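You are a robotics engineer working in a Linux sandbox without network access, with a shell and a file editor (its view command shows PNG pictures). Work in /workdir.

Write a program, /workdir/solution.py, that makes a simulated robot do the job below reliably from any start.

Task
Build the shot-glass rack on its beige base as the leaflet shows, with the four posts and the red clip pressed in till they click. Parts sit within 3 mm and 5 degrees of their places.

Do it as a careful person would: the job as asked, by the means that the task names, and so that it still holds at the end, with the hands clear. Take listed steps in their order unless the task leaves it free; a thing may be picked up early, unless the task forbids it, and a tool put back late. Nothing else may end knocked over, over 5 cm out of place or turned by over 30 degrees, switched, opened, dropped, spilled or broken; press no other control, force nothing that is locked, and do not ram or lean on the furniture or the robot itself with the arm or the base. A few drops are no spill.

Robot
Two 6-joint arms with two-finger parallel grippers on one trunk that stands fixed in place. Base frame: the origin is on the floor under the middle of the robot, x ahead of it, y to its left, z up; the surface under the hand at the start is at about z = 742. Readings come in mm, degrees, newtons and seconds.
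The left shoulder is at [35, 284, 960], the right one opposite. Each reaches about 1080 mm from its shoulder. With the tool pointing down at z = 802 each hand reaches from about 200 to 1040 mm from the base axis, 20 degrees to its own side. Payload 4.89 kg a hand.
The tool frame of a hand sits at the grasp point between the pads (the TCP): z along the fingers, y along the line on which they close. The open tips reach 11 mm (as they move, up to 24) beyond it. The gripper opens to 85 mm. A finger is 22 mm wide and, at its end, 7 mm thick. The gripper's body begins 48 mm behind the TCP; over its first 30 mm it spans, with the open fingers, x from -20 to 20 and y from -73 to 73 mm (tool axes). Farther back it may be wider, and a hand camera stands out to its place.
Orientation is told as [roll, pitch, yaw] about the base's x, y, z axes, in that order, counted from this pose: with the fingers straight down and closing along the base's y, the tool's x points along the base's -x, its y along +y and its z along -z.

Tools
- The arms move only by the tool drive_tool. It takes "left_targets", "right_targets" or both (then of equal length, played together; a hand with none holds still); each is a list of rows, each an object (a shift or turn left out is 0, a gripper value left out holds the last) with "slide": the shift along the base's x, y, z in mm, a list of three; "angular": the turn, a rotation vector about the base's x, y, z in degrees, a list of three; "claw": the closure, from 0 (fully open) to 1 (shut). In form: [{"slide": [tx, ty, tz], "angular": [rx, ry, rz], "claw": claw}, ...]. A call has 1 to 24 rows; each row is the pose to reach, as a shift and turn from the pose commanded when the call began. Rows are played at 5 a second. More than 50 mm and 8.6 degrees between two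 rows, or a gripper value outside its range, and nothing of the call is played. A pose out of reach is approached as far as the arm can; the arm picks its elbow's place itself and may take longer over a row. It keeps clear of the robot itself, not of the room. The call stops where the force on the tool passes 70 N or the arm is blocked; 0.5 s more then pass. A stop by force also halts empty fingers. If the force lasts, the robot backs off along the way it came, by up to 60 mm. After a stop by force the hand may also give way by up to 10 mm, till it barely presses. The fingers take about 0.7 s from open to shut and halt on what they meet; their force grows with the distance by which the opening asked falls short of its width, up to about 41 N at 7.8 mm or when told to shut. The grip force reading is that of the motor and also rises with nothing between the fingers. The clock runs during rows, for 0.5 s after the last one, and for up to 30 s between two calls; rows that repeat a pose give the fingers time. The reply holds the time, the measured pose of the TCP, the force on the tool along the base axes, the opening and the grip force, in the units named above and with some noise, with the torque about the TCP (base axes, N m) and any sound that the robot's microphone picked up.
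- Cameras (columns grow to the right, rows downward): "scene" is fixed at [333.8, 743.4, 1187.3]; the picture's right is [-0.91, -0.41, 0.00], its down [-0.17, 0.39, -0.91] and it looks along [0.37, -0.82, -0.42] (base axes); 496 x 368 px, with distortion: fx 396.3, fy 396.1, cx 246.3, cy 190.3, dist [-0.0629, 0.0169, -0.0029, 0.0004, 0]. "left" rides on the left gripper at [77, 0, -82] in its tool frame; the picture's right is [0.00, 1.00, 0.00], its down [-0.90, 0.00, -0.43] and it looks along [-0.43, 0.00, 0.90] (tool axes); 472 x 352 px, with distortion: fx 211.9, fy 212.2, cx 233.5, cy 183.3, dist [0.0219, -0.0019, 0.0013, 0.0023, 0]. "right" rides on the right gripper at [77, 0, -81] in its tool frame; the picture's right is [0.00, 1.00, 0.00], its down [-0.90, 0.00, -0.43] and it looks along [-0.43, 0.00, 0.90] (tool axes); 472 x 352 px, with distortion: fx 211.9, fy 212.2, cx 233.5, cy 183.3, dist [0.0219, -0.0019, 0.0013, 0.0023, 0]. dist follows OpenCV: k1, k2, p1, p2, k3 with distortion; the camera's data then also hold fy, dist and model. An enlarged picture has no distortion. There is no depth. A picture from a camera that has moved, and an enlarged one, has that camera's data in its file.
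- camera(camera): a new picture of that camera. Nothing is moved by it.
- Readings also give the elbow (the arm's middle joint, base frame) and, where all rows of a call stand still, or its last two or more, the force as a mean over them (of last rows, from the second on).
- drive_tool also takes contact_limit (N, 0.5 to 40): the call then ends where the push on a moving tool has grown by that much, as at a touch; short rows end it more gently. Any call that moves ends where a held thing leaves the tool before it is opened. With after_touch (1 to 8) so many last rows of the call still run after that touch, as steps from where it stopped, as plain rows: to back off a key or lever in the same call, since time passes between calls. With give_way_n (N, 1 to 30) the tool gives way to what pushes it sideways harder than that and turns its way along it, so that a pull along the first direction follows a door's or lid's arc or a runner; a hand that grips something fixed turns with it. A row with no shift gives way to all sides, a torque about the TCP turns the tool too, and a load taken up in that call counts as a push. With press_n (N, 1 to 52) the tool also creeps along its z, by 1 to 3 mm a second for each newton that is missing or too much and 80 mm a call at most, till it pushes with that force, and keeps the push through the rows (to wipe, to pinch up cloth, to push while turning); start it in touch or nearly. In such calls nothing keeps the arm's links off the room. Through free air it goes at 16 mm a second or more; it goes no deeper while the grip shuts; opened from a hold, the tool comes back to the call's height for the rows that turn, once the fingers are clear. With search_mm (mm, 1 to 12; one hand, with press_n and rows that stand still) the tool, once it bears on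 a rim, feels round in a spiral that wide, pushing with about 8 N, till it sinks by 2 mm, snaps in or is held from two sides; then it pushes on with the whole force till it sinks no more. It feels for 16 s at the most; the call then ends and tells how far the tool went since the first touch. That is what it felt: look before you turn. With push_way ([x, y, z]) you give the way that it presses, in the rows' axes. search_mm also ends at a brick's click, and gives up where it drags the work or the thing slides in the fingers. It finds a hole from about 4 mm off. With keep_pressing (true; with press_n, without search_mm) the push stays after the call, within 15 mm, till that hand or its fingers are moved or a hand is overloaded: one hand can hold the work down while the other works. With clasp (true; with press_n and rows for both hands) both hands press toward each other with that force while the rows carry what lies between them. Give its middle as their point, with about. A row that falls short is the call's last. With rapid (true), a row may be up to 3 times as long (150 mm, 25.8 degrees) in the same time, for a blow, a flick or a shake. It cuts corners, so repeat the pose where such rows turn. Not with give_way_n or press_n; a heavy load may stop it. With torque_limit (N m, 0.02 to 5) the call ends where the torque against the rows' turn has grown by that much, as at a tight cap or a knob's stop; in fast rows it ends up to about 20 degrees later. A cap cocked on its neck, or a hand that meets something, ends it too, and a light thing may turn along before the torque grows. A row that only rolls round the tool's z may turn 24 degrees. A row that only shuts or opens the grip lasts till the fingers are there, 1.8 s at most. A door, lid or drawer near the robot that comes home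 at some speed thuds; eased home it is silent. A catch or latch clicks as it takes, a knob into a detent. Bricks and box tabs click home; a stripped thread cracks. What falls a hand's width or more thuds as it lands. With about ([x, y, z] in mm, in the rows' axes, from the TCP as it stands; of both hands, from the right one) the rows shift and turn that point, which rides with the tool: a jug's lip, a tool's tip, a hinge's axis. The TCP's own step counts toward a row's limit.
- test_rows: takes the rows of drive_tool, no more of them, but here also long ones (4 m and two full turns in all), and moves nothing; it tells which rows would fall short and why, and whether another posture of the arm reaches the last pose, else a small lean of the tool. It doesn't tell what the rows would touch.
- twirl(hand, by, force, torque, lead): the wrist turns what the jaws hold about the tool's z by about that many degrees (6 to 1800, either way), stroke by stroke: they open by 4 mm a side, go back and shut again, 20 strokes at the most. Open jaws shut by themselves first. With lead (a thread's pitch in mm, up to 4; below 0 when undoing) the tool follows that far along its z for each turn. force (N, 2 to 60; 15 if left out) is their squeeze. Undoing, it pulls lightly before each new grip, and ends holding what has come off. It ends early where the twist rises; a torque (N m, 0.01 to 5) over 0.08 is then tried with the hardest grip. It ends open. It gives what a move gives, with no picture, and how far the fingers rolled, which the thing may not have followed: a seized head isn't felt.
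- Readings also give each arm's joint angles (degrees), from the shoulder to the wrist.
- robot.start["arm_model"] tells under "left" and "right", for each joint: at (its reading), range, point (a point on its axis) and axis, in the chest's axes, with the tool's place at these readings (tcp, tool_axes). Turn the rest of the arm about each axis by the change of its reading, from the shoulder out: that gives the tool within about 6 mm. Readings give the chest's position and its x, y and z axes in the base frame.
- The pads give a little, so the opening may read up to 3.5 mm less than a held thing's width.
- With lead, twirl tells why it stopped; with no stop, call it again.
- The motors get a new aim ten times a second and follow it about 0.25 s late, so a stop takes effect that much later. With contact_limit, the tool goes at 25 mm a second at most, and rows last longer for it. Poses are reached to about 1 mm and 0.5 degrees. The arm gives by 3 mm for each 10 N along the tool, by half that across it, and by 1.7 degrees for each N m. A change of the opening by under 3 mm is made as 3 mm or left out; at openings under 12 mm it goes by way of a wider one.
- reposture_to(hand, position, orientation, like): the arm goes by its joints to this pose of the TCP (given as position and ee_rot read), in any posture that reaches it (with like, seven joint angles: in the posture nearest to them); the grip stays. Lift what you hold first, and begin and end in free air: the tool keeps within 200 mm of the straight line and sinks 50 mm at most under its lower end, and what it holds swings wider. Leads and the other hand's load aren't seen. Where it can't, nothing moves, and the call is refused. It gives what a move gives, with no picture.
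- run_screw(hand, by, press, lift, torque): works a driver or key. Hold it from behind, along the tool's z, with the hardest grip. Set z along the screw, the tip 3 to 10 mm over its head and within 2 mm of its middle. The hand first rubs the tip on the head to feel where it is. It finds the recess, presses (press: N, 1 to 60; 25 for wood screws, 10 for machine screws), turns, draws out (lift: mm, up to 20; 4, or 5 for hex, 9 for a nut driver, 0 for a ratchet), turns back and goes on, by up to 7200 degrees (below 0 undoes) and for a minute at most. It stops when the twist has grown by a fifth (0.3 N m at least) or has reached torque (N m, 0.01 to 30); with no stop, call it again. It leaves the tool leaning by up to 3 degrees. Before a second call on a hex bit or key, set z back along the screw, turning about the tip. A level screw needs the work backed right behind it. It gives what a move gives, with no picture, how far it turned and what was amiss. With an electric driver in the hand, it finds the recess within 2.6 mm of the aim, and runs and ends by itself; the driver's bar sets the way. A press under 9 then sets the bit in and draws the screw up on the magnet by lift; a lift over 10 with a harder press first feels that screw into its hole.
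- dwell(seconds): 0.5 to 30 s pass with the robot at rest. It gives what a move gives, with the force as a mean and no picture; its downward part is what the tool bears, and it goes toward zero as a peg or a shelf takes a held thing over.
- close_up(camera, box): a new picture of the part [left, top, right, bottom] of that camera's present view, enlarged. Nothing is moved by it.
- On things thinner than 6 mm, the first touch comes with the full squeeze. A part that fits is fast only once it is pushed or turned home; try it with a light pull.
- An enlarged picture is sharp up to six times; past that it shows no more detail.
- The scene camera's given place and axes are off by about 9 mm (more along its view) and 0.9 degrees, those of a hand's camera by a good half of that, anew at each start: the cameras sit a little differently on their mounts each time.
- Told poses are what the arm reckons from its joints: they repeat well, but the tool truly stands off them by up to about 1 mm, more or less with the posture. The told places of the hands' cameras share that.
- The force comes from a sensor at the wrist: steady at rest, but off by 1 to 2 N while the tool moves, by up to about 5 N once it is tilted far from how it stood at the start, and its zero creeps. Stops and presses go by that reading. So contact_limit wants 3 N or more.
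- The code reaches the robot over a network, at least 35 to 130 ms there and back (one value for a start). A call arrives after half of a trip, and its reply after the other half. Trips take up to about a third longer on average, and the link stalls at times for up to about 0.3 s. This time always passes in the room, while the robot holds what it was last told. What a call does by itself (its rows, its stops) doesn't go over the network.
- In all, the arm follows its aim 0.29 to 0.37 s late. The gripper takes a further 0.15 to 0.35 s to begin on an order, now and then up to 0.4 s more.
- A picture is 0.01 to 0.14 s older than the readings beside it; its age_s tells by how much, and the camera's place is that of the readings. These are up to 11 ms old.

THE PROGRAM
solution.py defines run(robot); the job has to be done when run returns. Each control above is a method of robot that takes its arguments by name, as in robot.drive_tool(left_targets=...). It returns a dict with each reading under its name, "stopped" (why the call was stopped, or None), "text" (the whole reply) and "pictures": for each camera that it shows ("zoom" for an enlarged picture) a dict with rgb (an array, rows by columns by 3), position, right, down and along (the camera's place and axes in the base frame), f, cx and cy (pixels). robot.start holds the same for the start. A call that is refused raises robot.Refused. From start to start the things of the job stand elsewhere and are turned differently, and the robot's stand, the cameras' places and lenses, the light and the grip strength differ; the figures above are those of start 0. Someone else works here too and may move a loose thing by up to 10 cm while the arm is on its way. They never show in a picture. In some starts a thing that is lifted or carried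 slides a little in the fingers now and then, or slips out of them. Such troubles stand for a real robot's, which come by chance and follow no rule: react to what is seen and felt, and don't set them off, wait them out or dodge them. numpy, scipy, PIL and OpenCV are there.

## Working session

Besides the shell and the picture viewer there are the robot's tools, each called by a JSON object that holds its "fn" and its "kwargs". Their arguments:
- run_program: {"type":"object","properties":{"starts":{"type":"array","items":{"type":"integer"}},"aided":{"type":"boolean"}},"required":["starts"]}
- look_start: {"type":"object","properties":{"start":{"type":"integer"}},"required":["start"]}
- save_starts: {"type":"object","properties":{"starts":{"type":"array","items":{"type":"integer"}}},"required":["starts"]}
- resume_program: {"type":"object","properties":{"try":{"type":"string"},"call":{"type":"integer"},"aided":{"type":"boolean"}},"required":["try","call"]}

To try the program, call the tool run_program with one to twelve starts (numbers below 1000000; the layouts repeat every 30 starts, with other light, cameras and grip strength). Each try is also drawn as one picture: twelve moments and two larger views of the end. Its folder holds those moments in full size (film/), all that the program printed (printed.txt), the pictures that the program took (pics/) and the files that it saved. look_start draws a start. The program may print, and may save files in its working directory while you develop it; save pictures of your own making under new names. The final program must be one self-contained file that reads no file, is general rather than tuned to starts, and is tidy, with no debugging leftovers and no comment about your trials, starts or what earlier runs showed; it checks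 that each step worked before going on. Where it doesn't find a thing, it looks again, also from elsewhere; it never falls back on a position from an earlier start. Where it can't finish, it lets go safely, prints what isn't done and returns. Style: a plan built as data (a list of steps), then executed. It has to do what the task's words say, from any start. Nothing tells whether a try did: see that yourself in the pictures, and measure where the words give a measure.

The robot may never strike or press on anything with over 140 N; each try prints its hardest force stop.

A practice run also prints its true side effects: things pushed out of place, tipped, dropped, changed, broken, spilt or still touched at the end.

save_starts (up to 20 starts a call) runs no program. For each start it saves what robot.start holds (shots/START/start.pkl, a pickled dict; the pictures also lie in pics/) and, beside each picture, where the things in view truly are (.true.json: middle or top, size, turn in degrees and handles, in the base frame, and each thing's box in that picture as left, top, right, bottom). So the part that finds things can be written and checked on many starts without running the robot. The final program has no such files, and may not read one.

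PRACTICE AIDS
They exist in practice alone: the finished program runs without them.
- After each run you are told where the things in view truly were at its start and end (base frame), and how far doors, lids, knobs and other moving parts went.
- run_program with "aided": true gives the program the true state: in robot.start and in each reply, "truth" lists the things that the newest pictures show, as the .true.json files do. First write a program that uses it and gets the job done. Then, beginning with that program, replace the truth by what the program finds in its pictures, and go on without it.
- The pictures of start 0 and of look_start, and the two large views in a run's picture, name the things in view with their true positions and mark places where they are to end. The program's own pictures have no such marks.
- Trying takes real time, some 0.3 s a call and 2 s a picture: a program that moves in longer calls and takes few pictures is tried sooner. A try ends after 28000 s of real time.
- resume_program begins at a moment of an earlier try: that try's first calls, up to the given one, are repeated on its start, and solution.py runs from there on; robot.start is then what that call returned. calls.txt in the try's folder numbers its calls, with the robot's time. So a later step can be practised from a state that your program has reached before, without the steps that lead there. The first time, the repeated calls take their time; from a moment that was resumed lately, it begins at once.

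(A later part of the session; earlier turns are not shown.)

```bash
cd /workdir && cat src/c_vision.py
```

```text
# ---------------------------------------------------------------- vision

# Chroma is log(red / green), log(blue / green), against the camera's own grey.
CHROMA = {"beige": (0.08, -0.16), "blue": (-0.6, 0.65), "green": (-0.65, -0.45),
          "red": (1.2, 0.0), "grey": (0, 0)}
# The mix of red, green and blue in which a lit face of each colour stands out.
STANDS_OUT = {"beige": (1.1, 0, -1), "blue": (-0.7, -0.3, 1.05), "green": (-0.5, 1.05, -0.5),
              "red": (1, -0.5, -0.5), "grey": (1, 1, 1)}

# How far a fit may move a thing: shift (mm) and turn (degrees) along and about x, y, z.
FREE = np.array([4, 4, 6, 1, 1, 1.5])
ON_TABLE = np.array([5, 5, 0.05, 0.02, 0.02, 8])
IN_JAWS = np.array([5, 1, 5, 0.7, 4, 0.7])
TUMBLED = np.array([6, 6, 6, 10, 10, 10])
NEARLY = np.array([2.5, 2.5, 2.5, 0.3, 0.3, 0.4])
SLIDES = sorted([*itertools.product(range(-16, 17, 8), [0], (0, 7, 14), [0], range(-30, 31, 5), [0]),
                 *((0, 0, 0, roll, 0, 0) for roll in (-10, -5, 5, 10))], key=norm)
SHIFTS = sorted(itertools.product(range(-24, 25, 8), (0, -7, 7), [0], [0], [0], [0]), key=norm)
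SLIDES_UP = [(0, 0, -z, 0, pitch, 0) for z, pitch in [(0, 0), (8, 0), (8, 4), (8, -4), (18, 9), (18, -9)]]
SCATTER = np.vstack([np.zeros(6), np.random.default_rng(0).triangular(-1.3, 0, 1.3, (2500, 6))])


class Thing:
    """Something of a known kind at a pose, and how well the pictures bore that out.

    Its riders are the things that are fixed to it, with poses in its own frame.
    """

    def __init__(self, kind, T, quality=1, riders=()):
        self.kind, self.pose, self.quality, self.riders = kind, T, quality, riders
        self.shape = KINDS[kind].shape

    @property
    def middle(self):
        return apply(self.pose, self.shape.middle)

    @property
    def ends(self):
        half = (self.shape.high - self.shape.middle) * np.eye(3)[self.shape.axis]
        return apply(self.pose, [self.shape.middle - half, self.shape.middle + half])

    @property
    def leans(self):
        return self.kind.endswith("divider") and 0.3 < abs(self.pose[2, 2]) < 0.94

    @property
    def pieces(self):
        return [self] + [rider.moved(self.pose) for rider in self.riders]

    def corners(self, margin=0):
        limits = zip(self.shape.low - margin, self.shape.high + margin)
        return apply(self.pose, list(itertools.product(*limits)))

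    def clearance(self, other):
        return self.shape.clearance(self.pose, other.shape, other.pose)

    def hides(self, points, eye, grow):
        back = inv(self.pose)
        return self.shape.hides(apply(back, points), apply(back, eye), grow)

    def overlaps(self, other):
        """Whether the two can't both be there."""
        return any(a.shape.distance(apply(inv(a.pose) @ b.pose, b.shape.spots)).min() < 0.5
                   for a, b in ((self, other), (other, self)))

    def moved(self, T):
        return Thing(self.kind, T @ self.pose, self.quality, self.riders)

    def rated(self, quality):
        return Thing(self.kind, self.pose, quality, self.riders)


def likeness(rgb, colour):
    """From 0 to 1, how well these white-balanced pixels match the colour."""
    logs = np.log(np.maximum(rgb, 0) + 4)
    chroma = logs[..., ::2] - logs[..., 1:2]
    wanted = np.array(CHROMA[colour], np.float32)
    if colour == "grey":
        return np.exp(-(chroma ** 2).sum(-1) / 0.16 ** 2)
    strength = chroma @ wanted / (wanted @ wanted)
    aside = norm(chroma - strength[..., None] * wanted, axis=-1)
    allowed = 0.08 + 0.4 * norm(chroma, axis=-1)
    return np.clip(strength * 2 - 0.3, 0, 1) * np.exp(-(aside / allowed) ** 2)


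def told_pose(picture):
    axes = np.c_[picture["right"], picture["down"], picture["along"]]
    T = pose(picture["position"])
    T[:3, :3] = Rotation.from_matrix(axes).as_matrix()
    return T


def white_of(picture):
    pixels = picture["rgb"].reshape(-1, 3).astype(np.float32)
    pixels = pixels[(pixels.min(1) > 40) & (pixels.max(1) < 245)]
    return np.median(pixels / pixels[:, 1:2], axis=0)


class View:
    """A hand camera's picture, free of distortion, with the camera's place."""

    def __init__(self, picture, arm, other):
        self.arm = arm
        self.told = told_pose(picture)
        self.shift = np.eye(4)
        self.tool = self.told @ inv(arm.mount)
        self.hands = [(gripper_shape(round(arm.gap), whole=False), self.tool),
                      (gripper_shape(round(other.gap)), other.tool)]
        self.f = picture["f"]
        self.K = np.array([[self.f, 0, picture["cx"]], [0, picture.get("fy", self.f), picture["cy"]],
                           [0, 0, 1]])
        image = picture["rgb"].astype(np.float32) / arm.white
        self.size = image.shape[1::-1]
        if "dist" in picture:
            maps = cv2.initUndistortRectifyMap(self.K, np.array(picture["dist"], float), None,
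                                               self.K, self.size, cv2.CV_32FC1)
            image = cv2.remap(image, *maps, cv2.INTER_CUBIC, borderMode=cv2.BORDER_REPLICATE)
        self.image = cv2.GaussianBlur(image, (0, 0), 0.7)
        slope = norm(np.diff(self.image[::3], axis=1), axis=2)
        self.grain = max(0.5, float(np.percentile(slope, 35)))

    @property
    def camera(self):
        return self.shift @ self.told @ self.arm.mount_error

    @property
    def eye(self):
        return self.camera[:3, 3]

    def project(self, points):
        """Pixels and depths of these points."""
        local = apply(inv(self.camera), points)
        return (local @ self.K.T)[:, :2] / np.maximum(local[:, 2:], 1e-3), local[:, 2]

    def sees(self, points, others=()):
        """Which points are in the picture, and not behind the hands or the other things."""
        pixels, depth = self.project(points)
        seen = (depth > 20) & (pixels > 3).all(1) & (pixels < np.array(self.size) - 4).all(1)
        for shape, T in self.hands + [(t.shape, t.pose) for t in others]:
            back = inv(T)
            seen[seen] = ~shape.hides(apply(back, points[seen]), apply(back, self.eye), 0.5)
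        return seen

    def sample(self, pixels):
        if not pixels.size:
            return np.zeros((*pixels.shape[:2], 3), np.float32)
        pixels = pixels.astype(np.float32)
        return cv2.remap(self.image, pixels[..., 0], pixels[..., 1], cv2.INTER_CUBIC,
                         borderMode=cv2.BORDER_REPLICATE)

    def colour_match(self, thing, others):
        """How well each of the thing's spots has its colour; NaN for those out of sight."""
        spots = apply(thing.pose, thing.shape.spots)
        match = likeness(self.sample(self.project(spots)[0][None])[0], thing.shape.colour)
        return np.where(self.sees(spots, [*others, *thing.pieces[1:]]), match, np.nan)

    def visible_marks(self, thing, others):
        """Rows of point, tangent and the change of colour that is expected across the edge."""
        pieces, rows = thing.pieces, []
        for piece in pieces:
            eye = apply(inv(piece.pose), self.eye)
            marks = piece.shape.marks_from(eye)
            sight = unit(eye - marks[:, :3])
            facing = (marks[:, 6:9] * sight).sum(1) > 0.3 * norm(marks[:, 6:9], axis=1) - 1e-6
            facing &= np.abs((marks[:, 3:6] * sight).sum(1)) < 0.93
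            marks = marks[facing]
            marks = carried(piece.pose, marks[~piece.shape.hides(marks[:, :3], eye)])
            marks = marks[self.sees(marks[:, :3], [*others, *(p for p in pieces if p is not piece)])]
            rows.append(np.c_[marks[:, :6], marks[:, 9:] * STANDS_OUT[piece.shape.colour]])
        return np.vstack(rows)

    def profiles(self, points, tangents, steps):
        """The colours across an edge at each point, and the way across it in the room."""
        pixels, depth = self.project(points)
        along = unit(self.project(points + 0.1 * tangents)[0] - pixels)
        across = along[:, ::-1] * (1, -1)
        local = apply(inv(self.camera), points)
        way = np.c_[across, -(across * local[:, :2]).sum(1) / depth] @ self.camera[:3, :3].T
        strip = pixels[:, None] + steps[:, None] * across[:, None]
        return sum(self.sample(strip + k * along[:, None]) for k in (-1.2, 0, 1.2)) / 3, way

    def free(self):
        """1 where the picture shows the room, 0 where it shows a hand."""
        columns, rows = np.meshgrid(*(np.arange(2, n, 4) for n in self.size))
        rays = np.c_[columns.ravel(), rows.ravel(), np.ones(rows.size)] @ inv(self.K).T
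        free = self.sees(apply(self.camera, 200 * rays)).reshape(rows.shape)
        return cv2.resize(cv2.erode(free.astype(np.float32), None), self.size)


class Edges:
    """The edges that the views show within reach mm of each visible mark of a thing."""

    def __init__(self, views, thing, others, reach):
        shown = [view.visible_marks(thing, others) for view in views]
        marks = np.vstack(shown)
        self.count = len(marks)
        self.points, tangents, expected = np.split(marks, 3, axis=1)
        self.lengthwise = np.abs(tangents @ thing.pose[:3, thing.shape.axis]) > 0.99
        if not self.enough:
            return
        owner = np.repeat(np.arange(len(views)), [len(m) for m in shown])
        self.by_view = [owner == k for k in range(len(views))]
        parts = list(zip(views, self.by_view))
        self.pixel = np.concatenate([view.project(self.points[own])[1] / view.f for view, own in parts])
        half = np.ceil(max(3, reach / np.percentile(self.pixel, 25))) + 1
        steps = np.arange(-half, half + 0.1, 0.5)
        profiles = [view.profiles(self.points[own], tangents[own], steps) for view, own in parts]
        profile, self.way = map(np.concatenate, zip(*profiles))

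        change = profile[:, 2:] - profile[:, :-2]
        slope = norm(change, axis=2)
        before, slope, after = slope[:, :-2], slope[:, 1:-1], slope[:, 2:]
        rising = (change[:, 1:-1] * expected[:, None]).sum(2)
        grain = np.array([view.grain for view in views])[owner, None]
        peak = slope * ((slope >= before) & (slope > after) & (rising >= 0) & (slope > 1.5 * grain + 1))
        self.strength = np.sqrt(peak / np.maximum(peak.max(1, keepdims=True), 1e-6))
        between = 0.25 * (before - after) / np.minimum(before - 2 * slope + after, -1e-6)
        self.offsets = (steps[2:-2] + np.clip(between, -0.5, 0.5)) * self.pixel[:, None]

    @property
    def enough(self):
        return self.count >= 10 and (~self.lengthwise).sum() >= 4

    def jacobian(self, frame):
        """How far each mark moves toward its edge as the thing shifts and turns in the frame."""
        way = self.way @ frame[:3, :3]
        return np.c_[way, np.radians(np.cross(apply(inv(frame), self.points), way))]

    def support(self, shifts):
        """How well the edges bear out each column of shifts of the marks."""
        spread = int(2 * (0.7 / np.median(self.pixel) + 0.6))
        near = np.pad(self.strength.astype(np.float32), ((0, 0), (spread + 1,) * 2))
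        near = cv2.blur(cv2.dilate(near, np.ones((1, 2 * spread + 1))), (spread | 1, 1))
        index = np.round(2 * shifts / self.pixel[:, None]).astype(int) + near.shape[1] // 2
        found = np.take_along_axis(near, np.clip(index, 0, near.shape[1] - 1), 1)
        return sum(found[group].mean(0) for group in self.groups())

    def nearest(self, window):
        """For each mark, the offset and strength of the best edge within the window."""
        window = np.maximum(window, 0.3 + 0.5 * self.pixel[:, None])
        strength = self.strength * (np.abs(self.offsets) < window)
        best = np.arange(self.count), (strength * np.exp(-(self.offsets / window) ** 2)).argmax(1)
        return self.offsets[best], strength[best]

    def groups(self):
        """The marks along the shape's axis and those across it, as far as there are enough."""
        return [group for group in (self.lengthwise, ~self.lengthwise) if group.sum() > 3]


def fit(thing, views, freedom=ON_TABLE, others=(), axes=np.eye(3)):
    """Moves a thing, within its freedom about these axes, until its edges meet the views'.

    The quality is the share of marks that found their edge (along the shape's axis, across it
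    or in one view, whichever is least), lowered where a loose thing's colour is wrong.
    """
    frame = pose(thing.middle)
    frame[:3, :3] = axes
    reach = freedom[:3].max()
    edges = Edges(views, thing, others, 1.5 * reach)
    if not edges.enough:
        return thing.rated(0)
    jacobian = edges.jacobian(frame)
    trials = SCATTER * np.minimum(freedom, reach / np.maximum(np.abs(jacobian).max(0), 1e-3))
    v = trials[edges.support(jacobian @ trials.T).argmax()].copy()
    for window in (2, 1.3, 0.9, 0.7, None):
        moved = thing.moved(frame @ from_vector(v) @ inv(frame))
        edges = Edges(views, moved, others, 2.5)
        if not edges.enough:
            return thing.rated(0)
        offset, strength = edges.nearest(window or 0)
        if window is None:
            break
        jacobian, noise = edges.jacobian(frame @ pose(v[:3])), 0.15 + 0.3 * edges.pixel
        step = np.zeros(6)
        for scale in (1, 0.5, 0.25):
            miss = (offset - jacobian @ step) / np.maximum(noise, window * scale)
            weight = 0.2 * strength / noise ** 2 / (1 + miss ** 2) ** 2
            normal = jacobian.T @ (jacobian * weight[:, None]) + np.diag(freedom ** -2.0)
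            step = np.linalg.solve(normal, jacobian.T @ (weight * offset) - v / freedom ** 2)
        v += step
    groups = edges.groups() + [group for group in edges.by_view if group.sum() > 15]
    quality = min(strength[group].sum() / (group.sum() + 2) for group in groups)
    if thing.kind == "base":
        return moved.rated(quality)
    match = np.array([view.colour_match(moved, others) for view in views])
    match = np.sort(np.nanmean(match[:, ~np.isnan(match).all(0)], axis=0))
    worst = match[:1 + (len(match) > 5)]
    return moved.rated(quality * min(1, 0.1 + 2.5 * worst.mean()) if len(worst) else quality)


def best_of(things):
    return max(things, key=lambda thing: thing.quality, default=None)


def search(thing, views, freedom, others, axes, starts, enough=0.6):
    """The best fit from these shifts and turns of the thing, tried until one is good enough."""
    frame = pose(thing.middle)
    frame[:3, :3] = axes
    best = thing.rated(0)
    for start in starts:
        found = thing.moved(frame @ from_vector(start) @ inv(frame))
        for _ in range(3):
            before, found = found, fit(found, views, freedom, others, axes)
            best = best_of([best, found])
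            if found.quality < 0.25 or norm(found.corners() - before.corners(), axis=1).max() < 3:
                break
        if best.quality > enough:
            break
    return best


def template(thing):
    """The marks (points and angles, in two groups) and the spots that show from above."""
    marks = np.vstack([carried(piece.pose, piece.shape.marks_from(apply(inv(piece.pose), (0, 0, 1e4))))
                       for piece in thing.pieces])
    points, tangents, normals = np.split(marks[:, :9], 3, axis=1)
    eyes = [(x, y, 1e4) for x in (-2e3, 2e3) for y in (-2e3, 2e3)]
    shown = sum(~np.any([piece.hides(points, eye, -0.5) for piece in thing.pieces], axis=0)
                for eye in eyes) >= 3
    shown &= (np.abs(tangents[:, 2]) < 0.9) & (normals[:, 2] >= 0.28 * norm(normals, axis=1))
    angles = np.degrees(np.arctan2(tangents[:, 1], tangents[:, 0]))
    lengthwise = np.abs(tangents @ thing.pose[:3, thing.shape.axis]) > 0.99
    groups = []
    for group in (shown & lengthwise, shown & ~lengthwise):
        keep = np.random.default_rng(0).permutation(np.flatnonzero(group))[:70]
        groups += [(points[keep], angles[keep])] * bool(len(keep))
    spots = apply(thing.pose, thing.shape.spots)
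    for rider in thing.pieces[1:]:
        spots = spots[~rider.hides(spots, (0, 0, 1e4), 0)]
    return groups, spots


class TopView:
    """The views merged into maps of the table from above, one for each height."""

    CELL = 2.0
    BORDER = 120

    def __init__(self, views, table, low, high):
        self.views, self.table = views, table
        self.cells = np.ceil((np.array(high) - low) / self.CELL).astype(int)
        self.origin = np.array(low, float)
        self.layers, self.maps = {}, {}

    def layer(self, height):
        """Edge directions (as doubled angles) and colours in the plane at this height."""
        if height not in self.layers:
            size = tuple(self.cells + 2 * self.BORDER)
            corner = self.origin - self.BORDER * self.CELL
            plane = np.array([[self.CELL, 0, corner[0]], [0, self.CELL, corner[1]],
                              [0, 0, self.table + height], [0, 0, 1]])
            x, y = (corner[k] + self.CELL * np.arange(size[k], dtype=np.float32) for k in (0, 1))
            total, weights = 0, 1e-6
            for view in self.views:
                drop = view.eye[2] - self.table - height
                shrink = min(1, 1.3 * drop / view.f / self.CELL)
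                source = np.dstack([view.image, view.free])
                if shrink < 0.9:
                    source = cv2.GaussianBlur(source, (0, 0), 0.5 / shrink)
                warp = view.K @ inv(view.camera)[:3] @ plane
                flat = cv2.warpPerspective(source, warp, size,
                                           flags=cv2.INTER_LINEAR | cv2.WARP_INVERSE_MAP)
                rgb = np.ascontiguousarray(flat[..., :3])
                gx, gy = (cv2.Sobel(rgb, -1, k, 1 - k, scale=1 / 8) for k in (1, 0))
                xx, yy, xy = (cv2.transform(g, np.ones((1, 3))) for g in (gx * gx, gy * gy, gx * gy))
                energy = xx + yy + np.float32((1.5 * view.grain + 3) ** 2)
                slant = ((x - view.eye[0]) ** 2 + (y[:, None] - view.eye[1]) ** 2) / drop ** 2
                weight = (cv2.erode(flat[..., 3], None) * (slant < 1.7) / (1 + slant) ** 3 / shrink
                          * (drop > 50)).astype(np.float32)
                total = total + weight[..., None] * np.dstack([(yy - xx) / energy, -2 * xy / energy, rgb])
                weights = weights + weight
            self.layers[height] = (total / weights[..., None]).astype(np.float16)
        return self.layers[height]

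    def response(self, height, wanted):
        """In percent, where an edge runs at the wanted angle or where the wanted colour shows."""
        key = (round(height / 4) * 4, wanted)
        if key not in self.maps:
            layer = self.layer(key[0]).astype(np.float32)
            if wanted in CHROMA:
                found = likeness(layer[..., 2:], wanted)
            else:
                angle = np.radians(2 * wanted)
                found = layer[..., :2] @ np.float32([np.cos(angle), np.sin(angle)])
                found = (found + cv2.dilate(found, cv2.getStructuringElement(cv2.MORPH_CROSS, (3, 3)))) / 2
            self.maps[key] = np.round(100 * found).astype(np.int8)
        return self.maps[key]

    def average(self, points, wanted):
        total = np.zeros(self.cells[::-1], np.int16)
        for point, what in zip(points, wanted):
            column, row = np.round(point[:2] / self.CELL).astype(int) + self.BORDER
            total += self.response(point[2], what)[row:row + len(total), column:column + total.shape[1]]
        return np.maximum(total, 0).astype(np.float32) / (100 * len(points))

    def guesses(self, resting, yaws, count, taken=()):
        """A thing that rests at the origin, at the places where it matches best outside taken."""
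        groups, spots = template(resting)
        best, best_yaw = np.zeros((2, *self.cells[::-1]), np.float32)
        for yaw in yaws:
            turned = turn(yaw=yaw)
            score = self.average(apply(turned, spots), itertools.repeat(resting.shape.colour))
            for points, angles in groups:
                wanted = np.round((angles + yaw) / 15) % 12 * 15
                score *= np.sqrt(self.average(apply(turned, points), wanted))
            best_yaw[score > best] = yaw
            best = np.maximum(best, score)
        self.maps.clear()
        for thing in taken:
            outline = np.round((thing.corners()[:, :2] - self.origin) / self.CELL).astype(np.int32)
            cv2.fillConvexPoly(best, cv2.convexHull(outline), 0)
        found = []
        while len(found) < count and best.max() > 0.1:
            row, column = np.unravel_index(best.argmax(), best.shape)
            x, y = self.origin + self.CELL * np.array([column, row])
            guess = resting.moved(pose((x, y, self.table), (0, 0, best_yaw[row, column])))
            found.append(guess.rated(best.max()))
            cv2.circle(best, (int(column), int(row)), 6, 0, -1)
        return found

    def confirm(self, thing, others=()):
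        """Fits a thing in the views that show it most sharply; two of them have to agree."""
        def sharpness(view):
            return min(1, view.f / norm(view.eye - thing.middle))

        def merit(view):
            return view.sees(thing.corners()).mean() ** 2 * view.f / norm(view.eye - thing.middle) ** 2

        views = sorted(self.views, key=merit)[-3:]
        fits = [fit(thing, [view], others=others) for view in views]
        shares = [t.quality * (view.sees(t.corners()).mean() * sharpness(view)) ** 0.3
                  for t, view in zip(fits, views)]
        return fits[np.argmax(shares)].rated(np.mean(sorted(shares)[-2:]))

    def find(self, kind, taken):
        """Where things of this kind may rest on the table, outside the things in taken."""
        found = []
        for rest in KINDS[kind].rests:
            for guess in self.guesses(Thing(kind, rest.pose), rest.yaws, 4 * KINDS[kind].count, taken):
                found.append(self.confirm(guess))
                if np.ptp(rest.yaws) > 180:
                    turned = guess.pose @ inv(rest.pose) @ turn(yaw=180) @ rest.pose
                    found.append(self.confirm(Thing(kind, turned)))
        return found

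    def find_fallen(self, kind, others):
        """The best fit for a part that may lie any way up among the other things, or None."""
        def is_new(thing):
            return not any(map(thing.overlaps, others))

        found = []
        for tilted in (False, True):
            guesses = [guess for rest in fallen_rests(kind, tilted)
                       for guess in self.guesses(Thing(kind, rest.pose), rest.yaws, 3)]
            for guess in sorted(filter(is_new, guesses), key=lambda guess: -guess.quality)[:20]:
                found.append(search(guess, self.views, TUMBLED, others, guess.pose[:3, :3], [np.zeros(6)]))
            best = best_of(filter(is_new, found))
            if best and best.quality > 0.6:
                break
        return best

    def find_near(self, thing, span, step, count=3):
        """The best guesses for a thing on the table that has turned by no more than span."""
        yaw = np.degrees(np.arctan2(thing.pose[1, 0], thing.pose[0, 0]))
        return self.guesses(thing.moved(inv(thing.pose)), yaw + np.arange(-span, span + 1, step), count)


def sight_base(view, base):
    """Where the base seems to be in the view of a camera whose mounting is not known yet."""
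    middle, best = base.pose[:2, 3], base.rated(0)
    for height in base.pose[2, 3] + np.array([0, 7, -7, 14, -14, 21, -21]):
        guesses = TopView([view], height, middle - 36, middle + 36).find_near(base, 4.5, 1.5, 1)
        best = best_of([best] + [fit(guess, [view], FREE) for guess in guesses])
        if best.quality > 0.85:
            break
    return best


def calibrate(arms, views, base):
    """Sets the cameras' mounting errors so that all views put the base at one place."""
    sightings = [(view, sight_base(view, base)) for view in views]
    sightings = [(view, inv(view.camera) @ t.pose) for view, t in sightings if t.quality > 0.6]
    if any(sum(view.arm is arm for view, _ in sightings) < 2 for arm in arms):
        raise Trouble("the base does not show clearly enough to calibrate the cameras")
    points = np.array([(x, y, 42) for x, y in CORNERS])

    def unpack(x, arm):
        own = x[1:].reshape(2, 9)[arms.index(arm)]
        return own[:6], base.pose @ pose((own[6], own[7], x[0]), (0, 0, own[8]))

    def misses(x):
        found = [x[:1] / 2] + [unpack(x, arm)[0] / np.repeat([6, 0.6], 3) for arm in arms]
        for view, sighting in sightings:
            error, T = unpack(x, view.arm)
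            seen = view.told @ from_vector(error) @ sighting
            found.append(2 * (apply(seen, points) - apply(T, points)).ravel())
        return np.concatenate(found)

    x = least_squares(misses, np.zeros(19)).x
    if np.abs(misses(x)[13:]).max() > 5:
        raise Trouble("the views of the base do not agree")
    for arm in arms:
        error, T = unpack(x, arm)
        arm.mount_error = from_vector(error)
    ends = [Thing("base", T @ turn(yaw=end)) for end in (0, 180)]
    return max(ends, key=lambda base: sum(fit(base, [view]).quality for view in views))
```

```bash
cd /workdir && cat src/d_arms.py src/e_grasps.py
```

```text
# ---------------------------------------------------------------- arms

FLIP = turn(pitch=180)
UPPER_ARM, FOREARM, WRIST_ASIDE, WRIST_LINK, WRIST_BACK = 425, 392, 134, 100, 242
STRETCH_RANGE, ROLL_LIMIT = (250, 806), 168


def tool_pose(xyz, pitch=0, yaw=0):
    return pose(xyz, (0, pitch, yaw)) @ FLIP


class Arm:
    """One arm's readings, geometry, camera and load."""

    def __init__(self, name, start):
        self.name = name
        self.side = 1 if name == "left" else -1
        self.shoulder = np.add(start["chest position"], (60, 420 * self.side, 0))
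        self.home = tool_pose((380, 450 * self.side, 1100))
        self.read(start)
        picture = start["pictures"][name]
        self.mount = inv(self.tool) @ told_pose(picture)
        self.mount_error = np.eye(4)
        self.white = white_of(picture)
        self.frame = np.array(picture["rgb"].shape[1::-1])
        self.focal, self.centre = picture["f"], (picture["cx"], picture["cy"])
        self.load = self.grasp = None

    def read(self, reply):
        self.tool = pose(reply[f"{self.name}_position"], reply[f"{self.name}_ee_rot"]) @ FLIP
        self.gap = reply[f"{self.name}_finger_gap"]

    @property
    def held(self):
        """The load, with its pose in the room."""
        return self.load.moved(self.tool)

    def solids(self, T):
        """The shapes and poses of the hand and its load, were the tool at T."""
        load = [(self.load.shape, T @ self.load.pose)] if self.load else []
        return [(gripper_shape(round(self.gap)), T)] + load

    def wrist(self, position, pointing):
        """The wrist's three joints, from the tool inward, and the level axis of the innermost."""
        outer = position - WRIST_BACK * pointing
        x, y, _ = outer - self.shoulder
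        heading = np.arctan2(y, x) + self.side * np.arcsin(min(1, WRIST_ASIDE / np.hypot(x, y)))
        across = np.array([-np.sin(heading), np.cos(heading), 0])
        middle = outer - WRIST_LINK * unit(np.cross(pointing, across))
        return outer, middle, middle + self.side * WRIST_ASIDE * across, self.side * across

    def unrolled(self, position, pointing):
        """The tool's pose with its last joint at 0."""
        outer, middle, *_ = self.wrist(position, pointing)
        T, x = pose(position), unit(middle - outer)
        T[:3, :3] = np.c_[x, np.cross(pointing, x), pointing]
        return T

    def posture(self, T):
        """The arm's stretch and the roll of its last joint at this tool pose."""
        inner = self.wrist(T[:3, 3], T[:3, 2])[2]
        x, y, _ = T[:3, 0] @ self.unrolled(T[:3, 3], T[:3, 2])[:3, :3]
        return norm(inner - self.shoulder), np.degrees(np.arctan2(y, x))

    def balls(self, T):
        """Centres and radii of balls that make up the arm and the hand, were the tool at T."""
        outer, middle, inner, outward = self.wrist(T[:3, 3], T[:3, 2])
        stretch, way = norm(inner - self.shoulder), unit(inner - self.shoulder)
        along = min(UPPER_ARM, (stretch ** 2 + UPPER_ARM ** 2 - FOREARM ** 2) / (2 * stretch))
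        up = self.side * np.cross(way, outward)
        elbow = self.shoulder + along * way + np.sqrt(UPPER_ARM ** 2 - along ** 2) * up
        joints = [apply(T, (0, 0, -100)), outer, middle, inner, elbow,
                  elbow - 138 * outward, self.shoulder - 138 * outward]
        links = [np.c_[np.linspace(a, b + 20 * unit(b - a), 12), np.full(12, radius)]
                 for a, b, radius in zip(joints, joints[1:], (42, 42, 42, 45, 60, 58))]
        skin = apply(T, gripper_shape(round(self.gap)).skin[::6])
        return np.vstack([*links, np.c_[skin, np.zeros(len(skin))]])

    def distance(self, T, other, other_T):
        """The gap between this arm and the other, with their tools at these poses."""
        a, b = self.balls(T), other.balls(other_T)
        return (cdist(a[:, :3], b[:, :3]) - a[:, 3:] - b[:, 3]).min()

    def reaches(self, T):
        stretch, roll = self.posture(T)
        return STRETCH_RANGE[0] < stretch < STRETCH_RANGE[1] and abs(roll) < ROLL_LIMIT

    def within_reach(self, T):
        """The pose, drawn toward the shoulder as far as is needed to reach it."""
        while self.posture(T)[0] > STRETCH_RANGE[1]:
            T = pose(8 * unit((self.shoulder - T[:3, 3]) * (1, 1, 0))) @ T
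        return T

    def path(self, start, goal, count):
        """Poses along a straight move, turning the way round that the last joint allows."""
        rolls = self.posture(start)[1], self.posture(goal)[1]
        poses = []
        for t in np.arange(1, count + 1) / count:
            T = start + t * (goal - start)
            poses.append(self.unrolled(T[:3, 3], unit(T[:3, 2])) @ turn(yaw=np.interp(t, (0, 1), rolls)))
        return poses

    def rows_needed(self, start, goal, stride):
        poses = [start, *self.path(start, goal, 6)]
        steps = np.array([difference(b, a) for a, b in zip(poses, poses[1:])])
        rows = max(norm(steps[:, :3], axis=1).max() / stride, norm(steps[:, 3:], axis=1).max() / 8)
        return max(1, int(np.ceil(6 * rows)))


class Hands:
    """Moves the two arms and takes their pictures."""

    def __init__(self, robot):
        self.robot = robot
        self.lost = None
        self.clicked = False
        self.arms = [Arm(name, robot.start) for name in ("left", "right")]

    def other(self, arm):
        return self.arms[arm is self.arms[0]]

    def play(self, paths, claw=None, **options):
        for arm, path in paths.items():
            steps = [difference(T, arm.tool).tolist() for T in path]
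            grip = {} if claw is None else {"claw": claw}
            options[f"{arm.name}_targets"] = [{"slide": s[:3], "angular": s[3:], **grip} for s in steps]
        reply = self.robot.drive_tool(**options)
        self.clicked |= bool(re.search("heard:.*(snap|click)", reply["text"]))
        for arm in self.arms:
            arm.read(reply)
        for arm in self.arms:
            if arm.load and arm.gap < max(1, arm.grasp.width - 5):
                self.lost, arm.load = arm.held, None
                raise Trouble(f"the {self.lost.kind} slipped out of the jaws")
        return reply

    def move(self, goals, stride=48):
        """Moves the given arms straight to their goals, through free air, and checks that they arrive."""
        for _ in range(2):
            self.head_for(goals, stride)
            if all(np.abs(difference(goal, arm.tool)).max() < 5 for arm, goal in goals.items()):
                return
        raise Trouble("a hand fell short of its goal")

    def head_for(self, goals, stride):
        count = max(arm.rows_needed(arm.tool, goal, stride) for arm, goal in goals.items())
        paths = {arm: arm.path(arm.tool, goal, count) + [goal] for arm, goal in goals.items()}
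        left, right = self.arms
        both = [[arm.tool, *paths.get(arm, [arm.tool] * count)] for arm in self.arms]
        gaps = [left.distance(a, right, b) for a, b in zip(*both)]
        if min(gaps) < min(10, gaps[0] - 2):
            raise Trouble("the arms would meet")
        for part in np.array_split(np.arange(count + 1), 1 + count // 20):
            reply = self.play({arm: [path[k] for k in part] for arm, path in paths.items()})
            if reply["stopped"]:
                raise Trouble(reply["stopped"])

    def feel(self, arm, goal, limit=5, stride=4):
        """Moves slowly toward the goal until a touch; gives the distance that is left."""
        count = min(23, arm.rows_needed(arm.tool, goal, stride))
        self.play({arm: arm.path(arm.tool, goal, count) + [goal]}, contact_limit=limit)
        return norm(difference(goal, arm.tool)[:3])

    def press(self, arm, force, sway=0, rows=12):
        """Pushes down, circling with this radius."""
        angles = np.linspace(0, 3 * np.pi, rows - 2)
        path = [pose((sway * np.cos(a), sway * np.sin(a), 0)) @ arm.tool for a in angles]
        self.play({arm: path + [arm.tool] * 2}, press_n=force, push_way=[0, 0, -1])

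    def set_jaws(self, arm, gap):
        self.play({arm: [arm.tool] * 2}, claw=float(np.clip(1 - gap / 85, 0, 1)))

    def view(self, arm):
        return View(self.robot.camera(camera=arm.name)["pictures"][arm.name], arm, self.other(arm))

    def close_view(self, arm, points):
        """A picture of these points, as large as it can be."""
        local = apply(inv(arm.tool @ arm.mount @ arm.mount_error), points)
        pixels = arm.focal * local[:, :2] / np.maximum(local[:, 2:], 10) + arm.centre
        low, high = (np.clip(p, 0, arm.frame) for p in (pixels.min(0), pixels.max(0)))
        size = arm.frame * max(1 / 6, *((high - low) / arm.frame))
        if size[0] > 0.9 * arm.frame[0]:
            return self.view(arm)
        corner = np.clip((low + high - size) / 2, 0, arm.frame - size)
        reply = self.robot.close_up(camera=arm.name, box=[*corner.tolist(), *(corner + size).tolist()])
        return View(reply["pictures"]["zoom"], arm, self.other(arm))


# ---------------------------------------------------------------- grasps

X, Y, Z = np.eye(3)
LOOK_BACK = 70
MEETING_POINT = (470, 0, 960)
PASSING_COST = 4
DRAGGING_COST = 2


class Grasp:
    """A way to hold a part: the tool's pose in the part's frame.

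    The pads close on the centre and their tips reach depth beyond it. Tilt leans the hand
    toward its camera.
    """

    def __init__(self, centre, pointing, camera_side, width, depth, tilt, cost, entries):
        self.frame = pose(centre)
        self.frame[:3, :3] = np.c_[camera_side, np.cross(pointing, camera_side), pointing]
        self.hand = turn(pitch=-tilt) @ pose((0, 0, depth - fingertip(width)))
        self.pose = self.frame @ self.hand
        self.width, self.opening, self.cost = width, width + entries[0].play, cost
        self.entries = entries
        self.approaches = np.array([self.frame @ turn(roll=e.lean) @ pose((0, e.shift, 0)) @ self.hand
                                    for e in entries])


# How the open hand comes in: with this much play, shifted toward one finger and leaning about
# the part. The part centres and squares up as the jaws close.
Entry = namedtuple("Entry", "cost play shift lean")


def grasps(centre, pointing, camera_sides, width, depths, tilts, shift=0, lean=0, play=12, cost=0):
    """All combinations; the first depth is the best."""
    entries = sorted(Entry((play - gap) / 6 + abs(aside) / 4 + abs(angle) / 12, gap, aside, angle)
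                     for gap in (play, 7) for angle in {0, -lean, lean}
                     for aside in {0, *(np.array([-1, -0.5, 0.5, 1]) * shift * (gap == play))})
    return [Grasp(centre, pointing, side, width, depth, tilt, cost + (depths[0] - depth) / 3, entries)
            for side, depth, tilt in itertools.product(camera_sides, depths, tilts)]


def rail_grasps(offset):
    return [*grasps((offset, 0, 9), -Z, [X], 22, (7, 4.5, 2), (0, 12, 24), 4, 10, 11),
            *grasps((offset + 40, 0, 9), -Z, [X], 22, (7, 3), (0, 12), 4, 0, 11, cost=3),
            *grasps((offset - 65, 0, 9), -Z, [X], 22, (7, 3), (0, 12), 4, 0, 11, cost=3),
            *grasps((-45, 0, 8), -Y, [X, -X], 16, (7, 2), (0,), 4, 10),
            *grasps((0, 0, 7), Z, [X], 22, (7, 2), (0,), 4, 10, cost=2)]


DIVIDER_GRASPS = [*grasps((22, 0, 41), -Z, [X], 4, (9, 2, -1), (0, 12, 24), 4, play=16),
                  *grasps((-32, 0, 25), -Y, [X, -X], 50, (3.5, 1), (0,), 4, 10, cost=2)]
WIDE_TILTS = (0, -12, 12, -24, 24)
# For each part, the grasp that seats it comes first; the others take it as it may lie.
GRASPS = {
    "long divider": DIVIDER_GRASPS,
    "short divider": DIVIDER_GRASPS,
    "long rail": rail_grasps(30),
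    "short rail": rail_grasps(10),
    "clip": [*grasps((0, 0, 31), -Z, [X], 6, (7, 4), (0, 15, 30), 3, play=10),
             *grasps((0, 0, 7), -Y, [Z, -Z], 35, (8, 5), (0, -18, 18, -36, 36), 4, 10),
             *grasps((0, 0, 4), -X, [-Z], 20, (0,), (0,), 4, 10, cost=2)],
    "post": [*grasps((0, 0, 42), -Z, [X], 20, (10,), (0, 15, 30, 45), 4),
             *grasps((0, 0, 19), -X, [Z, -Z], 20, (8.5, 6, 4), WIDE_TILTS, 5.5, 10),
             *grasps((0, 0, -1), -X, [Z, -Z], 11, (7, 4), (0,), 4, 10, cost=4),
             *grasps((0, 0, 66), -X, [Z, -Z], 8, (7, 4), (0,), 4, 10, cost=4),
             *grasps((0, 0, 63), -Z, [X], 8, (6,), (0,), cost=8),
             *grasps((0, 0, 5), Z, [X], 11, (5,), (0,), cost=8)],
}

# One hand's hold on a part at a place. The part's pose is turned as suits the grasp, and the
# tool's pose is given in the part's frame.
Hold = namedtuple("Hold", "cost arm grasp part tool opening")
# The part goes from the giver's to the taker's grasp at these two tool poses.
Passing = namedtuple("Passing", "cost giver taker giving taking offered taken")
Lookout = namedtuple("Lookout", "cost tool")
Route = namedtuple("Route", "cost thing pick passings place lookout")
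# The shut fingertips bear on a part's top at this tool pose and draw it along the stroke.
Drag = namedtuple("Drag", "cost arm tool stroke")


def cheapest(options):
    return min(filter(None, options), key=lambda option: option.cost, default=None)


def symmetries(kind):
    return [turn(yaw=yaw) for yaw in range(0, 360, 30 if kind == "post" else 180)]


def backed(tool, distance):
    return tool @ pose((0, 0, -distance))


def holds(arms, thing, picking):
    """The holds in which the hand points down well enough, cheapest first."""
    found = []
    for symmetry, grasp in itertools.product(symmetries(thing.kind), GRASPS[thing.kind]):
        part = thing.pose @ symmetry
        slants = np.degrees(np.arccos(np.clip(-grasp.approaches[:, :3, 2] @ part[2, :3], -1, 1)))
        for k in np.flatnonzero(slants[:None if picking else 1] < 47):
            entry = grasp.entries[k]
            cost = (slants[k] / 20) ** 2 + entry.cost + grasp.cost * picking
            found += [Hold(cost, arm, grasp, part, grasp.approaches[k], grasp.width + entry.play)
                      for arm in arms]
    return sorted(found, key=lambda hold: hold.cost)


def strain(arm, tool):
    """The cost of the arm's posture, with room to lift the hand."""
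    if not (arm.reaches(tool) and arm.reaches(raised(tool, LOOK_BACK))):
        return np.inf
    stretch, roll = arm.posture(tool)
    return stretch / 800 + max(0, stretch - 770) / 30 + abs(roll) / 250


def tightness(hold, obstacles, table):
    """The cost of the hand's nearness to other things, as it comes in and as it grips."""
    tool, hand = hold.part @ hold.tool, gripper_shape(hold.opening)
    if apply(tool, hand.skin)[:, 2].min() < table + 1.2:
        return np.inf
    stages = [(hand, backed(tool, 25)), (hand, tool), (gripper_shape(hold.grasp.width), tool)]
    room = min(shape.clearance(T, t.shape, t.pose, 8) for shape, T in stages for t in obstacles)
    return max(0, 5 - room) ** 2 / 5


def lookout(watcher, arm, tool, seat, obstacles):
    """Where the other hand best sees across this hand's jaws, as they seat a part; or None."""
    options = []
    for angle, tilt in itertools.product(range(-45, 136, 15), (35, 50)):
        T = tool_pose(seat.middle + (0, 0, 20), -tilt, -angle * watcher.side) @ pose((50, 0, -233))
        cost = abs(T[:3, 1] @ tool[:3, 1]) + ((angle - 45) / 110) ** 2 + (tilt - 35) / 50
        if watcher.reaches(T):
            options.append(Lookout(cost, T))
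    for option in sorted(options, key=lambda option: option.cost):
        gaps = itertools.chain(
            (watcher.distance(option.tool, arm, raised(tool, height)) for height in (0, 70)),
            (watcher.distance(T, arm, raised(tool, 50)) for T in watcher.path(watcher.home, option.tool, 8)),
            (gripper_shape(85).clearance(option.tool, t.shape, t.pose) for t in obstacles))
        if all(gap > 28 for gap in gaps):
            return option
    return None


@functools.cache
def passing(kind, giver, taker, giving, taking):
    """The cheapest way to pass a part on between these grasps, or None."""
    options = []
    for symmetry in symmetries(kind):
        offered, taken = giving.pose, symmetry @ taking.pose
        alike = abs(offered[:3, 1] @ taken[:3, 1])
        if 0.1 < alike < 0.99 or abs(offered[:3, 2] @ taken[:3, 2]) > 0.7:
            continue
        up = -unit(offered[:3, 2] + taken[:3, 2])
        left = unit(taken[:3, 2] - offered[:3, 2]) * giver.side
        part = pose(MEETING_POINT)
        part[:3, :3] = [np.cross(left, up), left, up]
        offered, taken = part @ offered, part @ taken
        if giver.reaches(offered) and taker.reaches(taken):
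            room = gripper_shape(giving.width).clearance(offered, gripper_shape(taking.opening), taken)
            cost = PASSING_COST + 3 * alike + max(0, 2 - room) ** 2 + abs(taker.posture(taken)[1]) / 250
            if room > 0.5:
                options.append(Passing(cost, giver, taker, giving, taking, offered, taken))
    return cheapest(options)


class Planner:
    """Finds the ways to take a part to one seat, with one hand or by passing it on."""

    def __init__(self, arms, seat, base, loose, table):
        self.arms, self.kind, self.table = arms, seat.kind, table
        self.obstacles = base.pieces + loose
        self.places, self.known = {}, {}
        for hold in holds(arms, seat, picking=False):
            tool = hold.part @ hold.tool
            blindness = max(0, norm((apply(tool, (77, 0, 0)) - base.middle)[:2]) - 110) / 25
            cost = hold.cost + blindness + strain(hold.arm, tool)
            best = self.places.get((hold.arm, hold.grasp))
            if cost < (best.cost if best else 30):
                cost += tightness(hold, self.obstacles, table)
                view = lookout(arms[hold.arm is arms[0]], hold.arm, tool, seat, loose)
                if view:
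                    route = Route(cost + 2 * view.cost, None, None, [], hold, view.tool)
                    self.places[hold.arm, hold.grasp] = cheapest([route, best])

    def onward(self, arm, grasp, passings_left=2):
        """The best route for a part that this arm holds with this grasp, or None."""
        key = arm, grasp, passings_left
            best = self.places.get((arm, grasp))
            taker = self.arms[arm is self.arms[0]]
            for taking in GRASPS[self.kind] if passings_left else []:
                rest = taking.cost == 0 and self.onward(taker, taking, passings_left - 1)
                if rest and not (best and best.cost < rest.cost + PASSING_COST):
                    step = passing(self.kind, arm, taker, grasp, taking)
                    best = cheapest([best, step and rest._replace(
                        cost=rest.cost + step.cost, passings=[step, *rest.passings])])
            self.known[key] = best

    def route(self, thing, shift=(0, 0, 0)):
        """The best route for a thing from where it rests, or from a shifted place; or None."""
        obstacles = [t for t in self.obstacles if t is not thing]
        least = min((place.cost for place in self.places.values()), default=np.inf)
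        best = Route(60, thing, None, [], None, None)
        for pick in holds(self.arms, thing.moved(pose(shift)), picking=True):
            limit = best.cost - least - PASSING_COST * ((pick.arm, pick.grasp) not in self.places)
            cost = pick.cost
            if cost < limit:
                cost += strain(pick.arm, pick.part @ pick.tool)
            if cost < limit:
                cost += tightness(pick, obstacles, self.table)
            rest = cost < limit and self.onward(pick.arm, pick.grasp)
            if rest:
                best = cheapest([best, rest._replace(cost=cost + rest.cost, thing=thing, pick=pick)])
        return best if best.pick else None

    def drags(self, thing):
        """The ways to drag a part that lies flat; their costs include the route from there."""
        obstacles = [t for t in self.obstacles if t is not thing]
        skin = apply(thing.pose, thing.shape.skin)
        if np.ptp(skin[:, 2]) > 26:
            return
        height = skin[:, 2].max()
        top = np.r_[np.average(skin[:, :2], 0, np.maximum(skin[:, 2] - height + 6, 0)), height]
        x, y, _ = thing.pose[:3, thing.shape.axis]
        taller = [t for t in obstacles if t.corners()[:, 2].max() > height]
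        for angle, share in itertools.product((0, 90, 180, 270), (0.35, 0.6, 1)):
            yaw = np.degrees(np.arctan2(y, x)) + angle
            rolls = thing.kind == "post" and angle % 180 > 0
            shift = turn(yaw=yaw)[:3, 0] * share * (14 if rolls else 45)
            start, stroke = (top - shift / 2, 2 * shift) if rolls else (top, shift)
            gaps = [min(map(thing.moved(pose(t * shift)).clearance, obstacles)) for t in np.linspace(0, 1, 5)]
            options = []
            for arm, twist in itertools.product(self.arms, range(0, 360, 180 if rolls else 45)):
                tool = backed(tool_pose(start, 0, yaw + twist), fingertip(0))
                ends = tool, pose(stroke) @ tool
                room = min(gripper_shape(0).clearance(T, t.shape, t.pose) for T in ends for t in taller)
                cost = max(strain(arm, T) for T in ends) + 4 / max(room - 2, 1e-3) - gaps[-1] / 30
                options.append(Drag(DRAGGING_COST + cost + (not rolls), arm, tool, stroke))
            drag = cheapest(options)
            route = drag.cost < 10 and min(gaps) > min(gaps[0], 2) - 0.7 and self.route(thing, shift)
            if route:
                yield drag._replace(cost=drag.cost + route.cost)
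```

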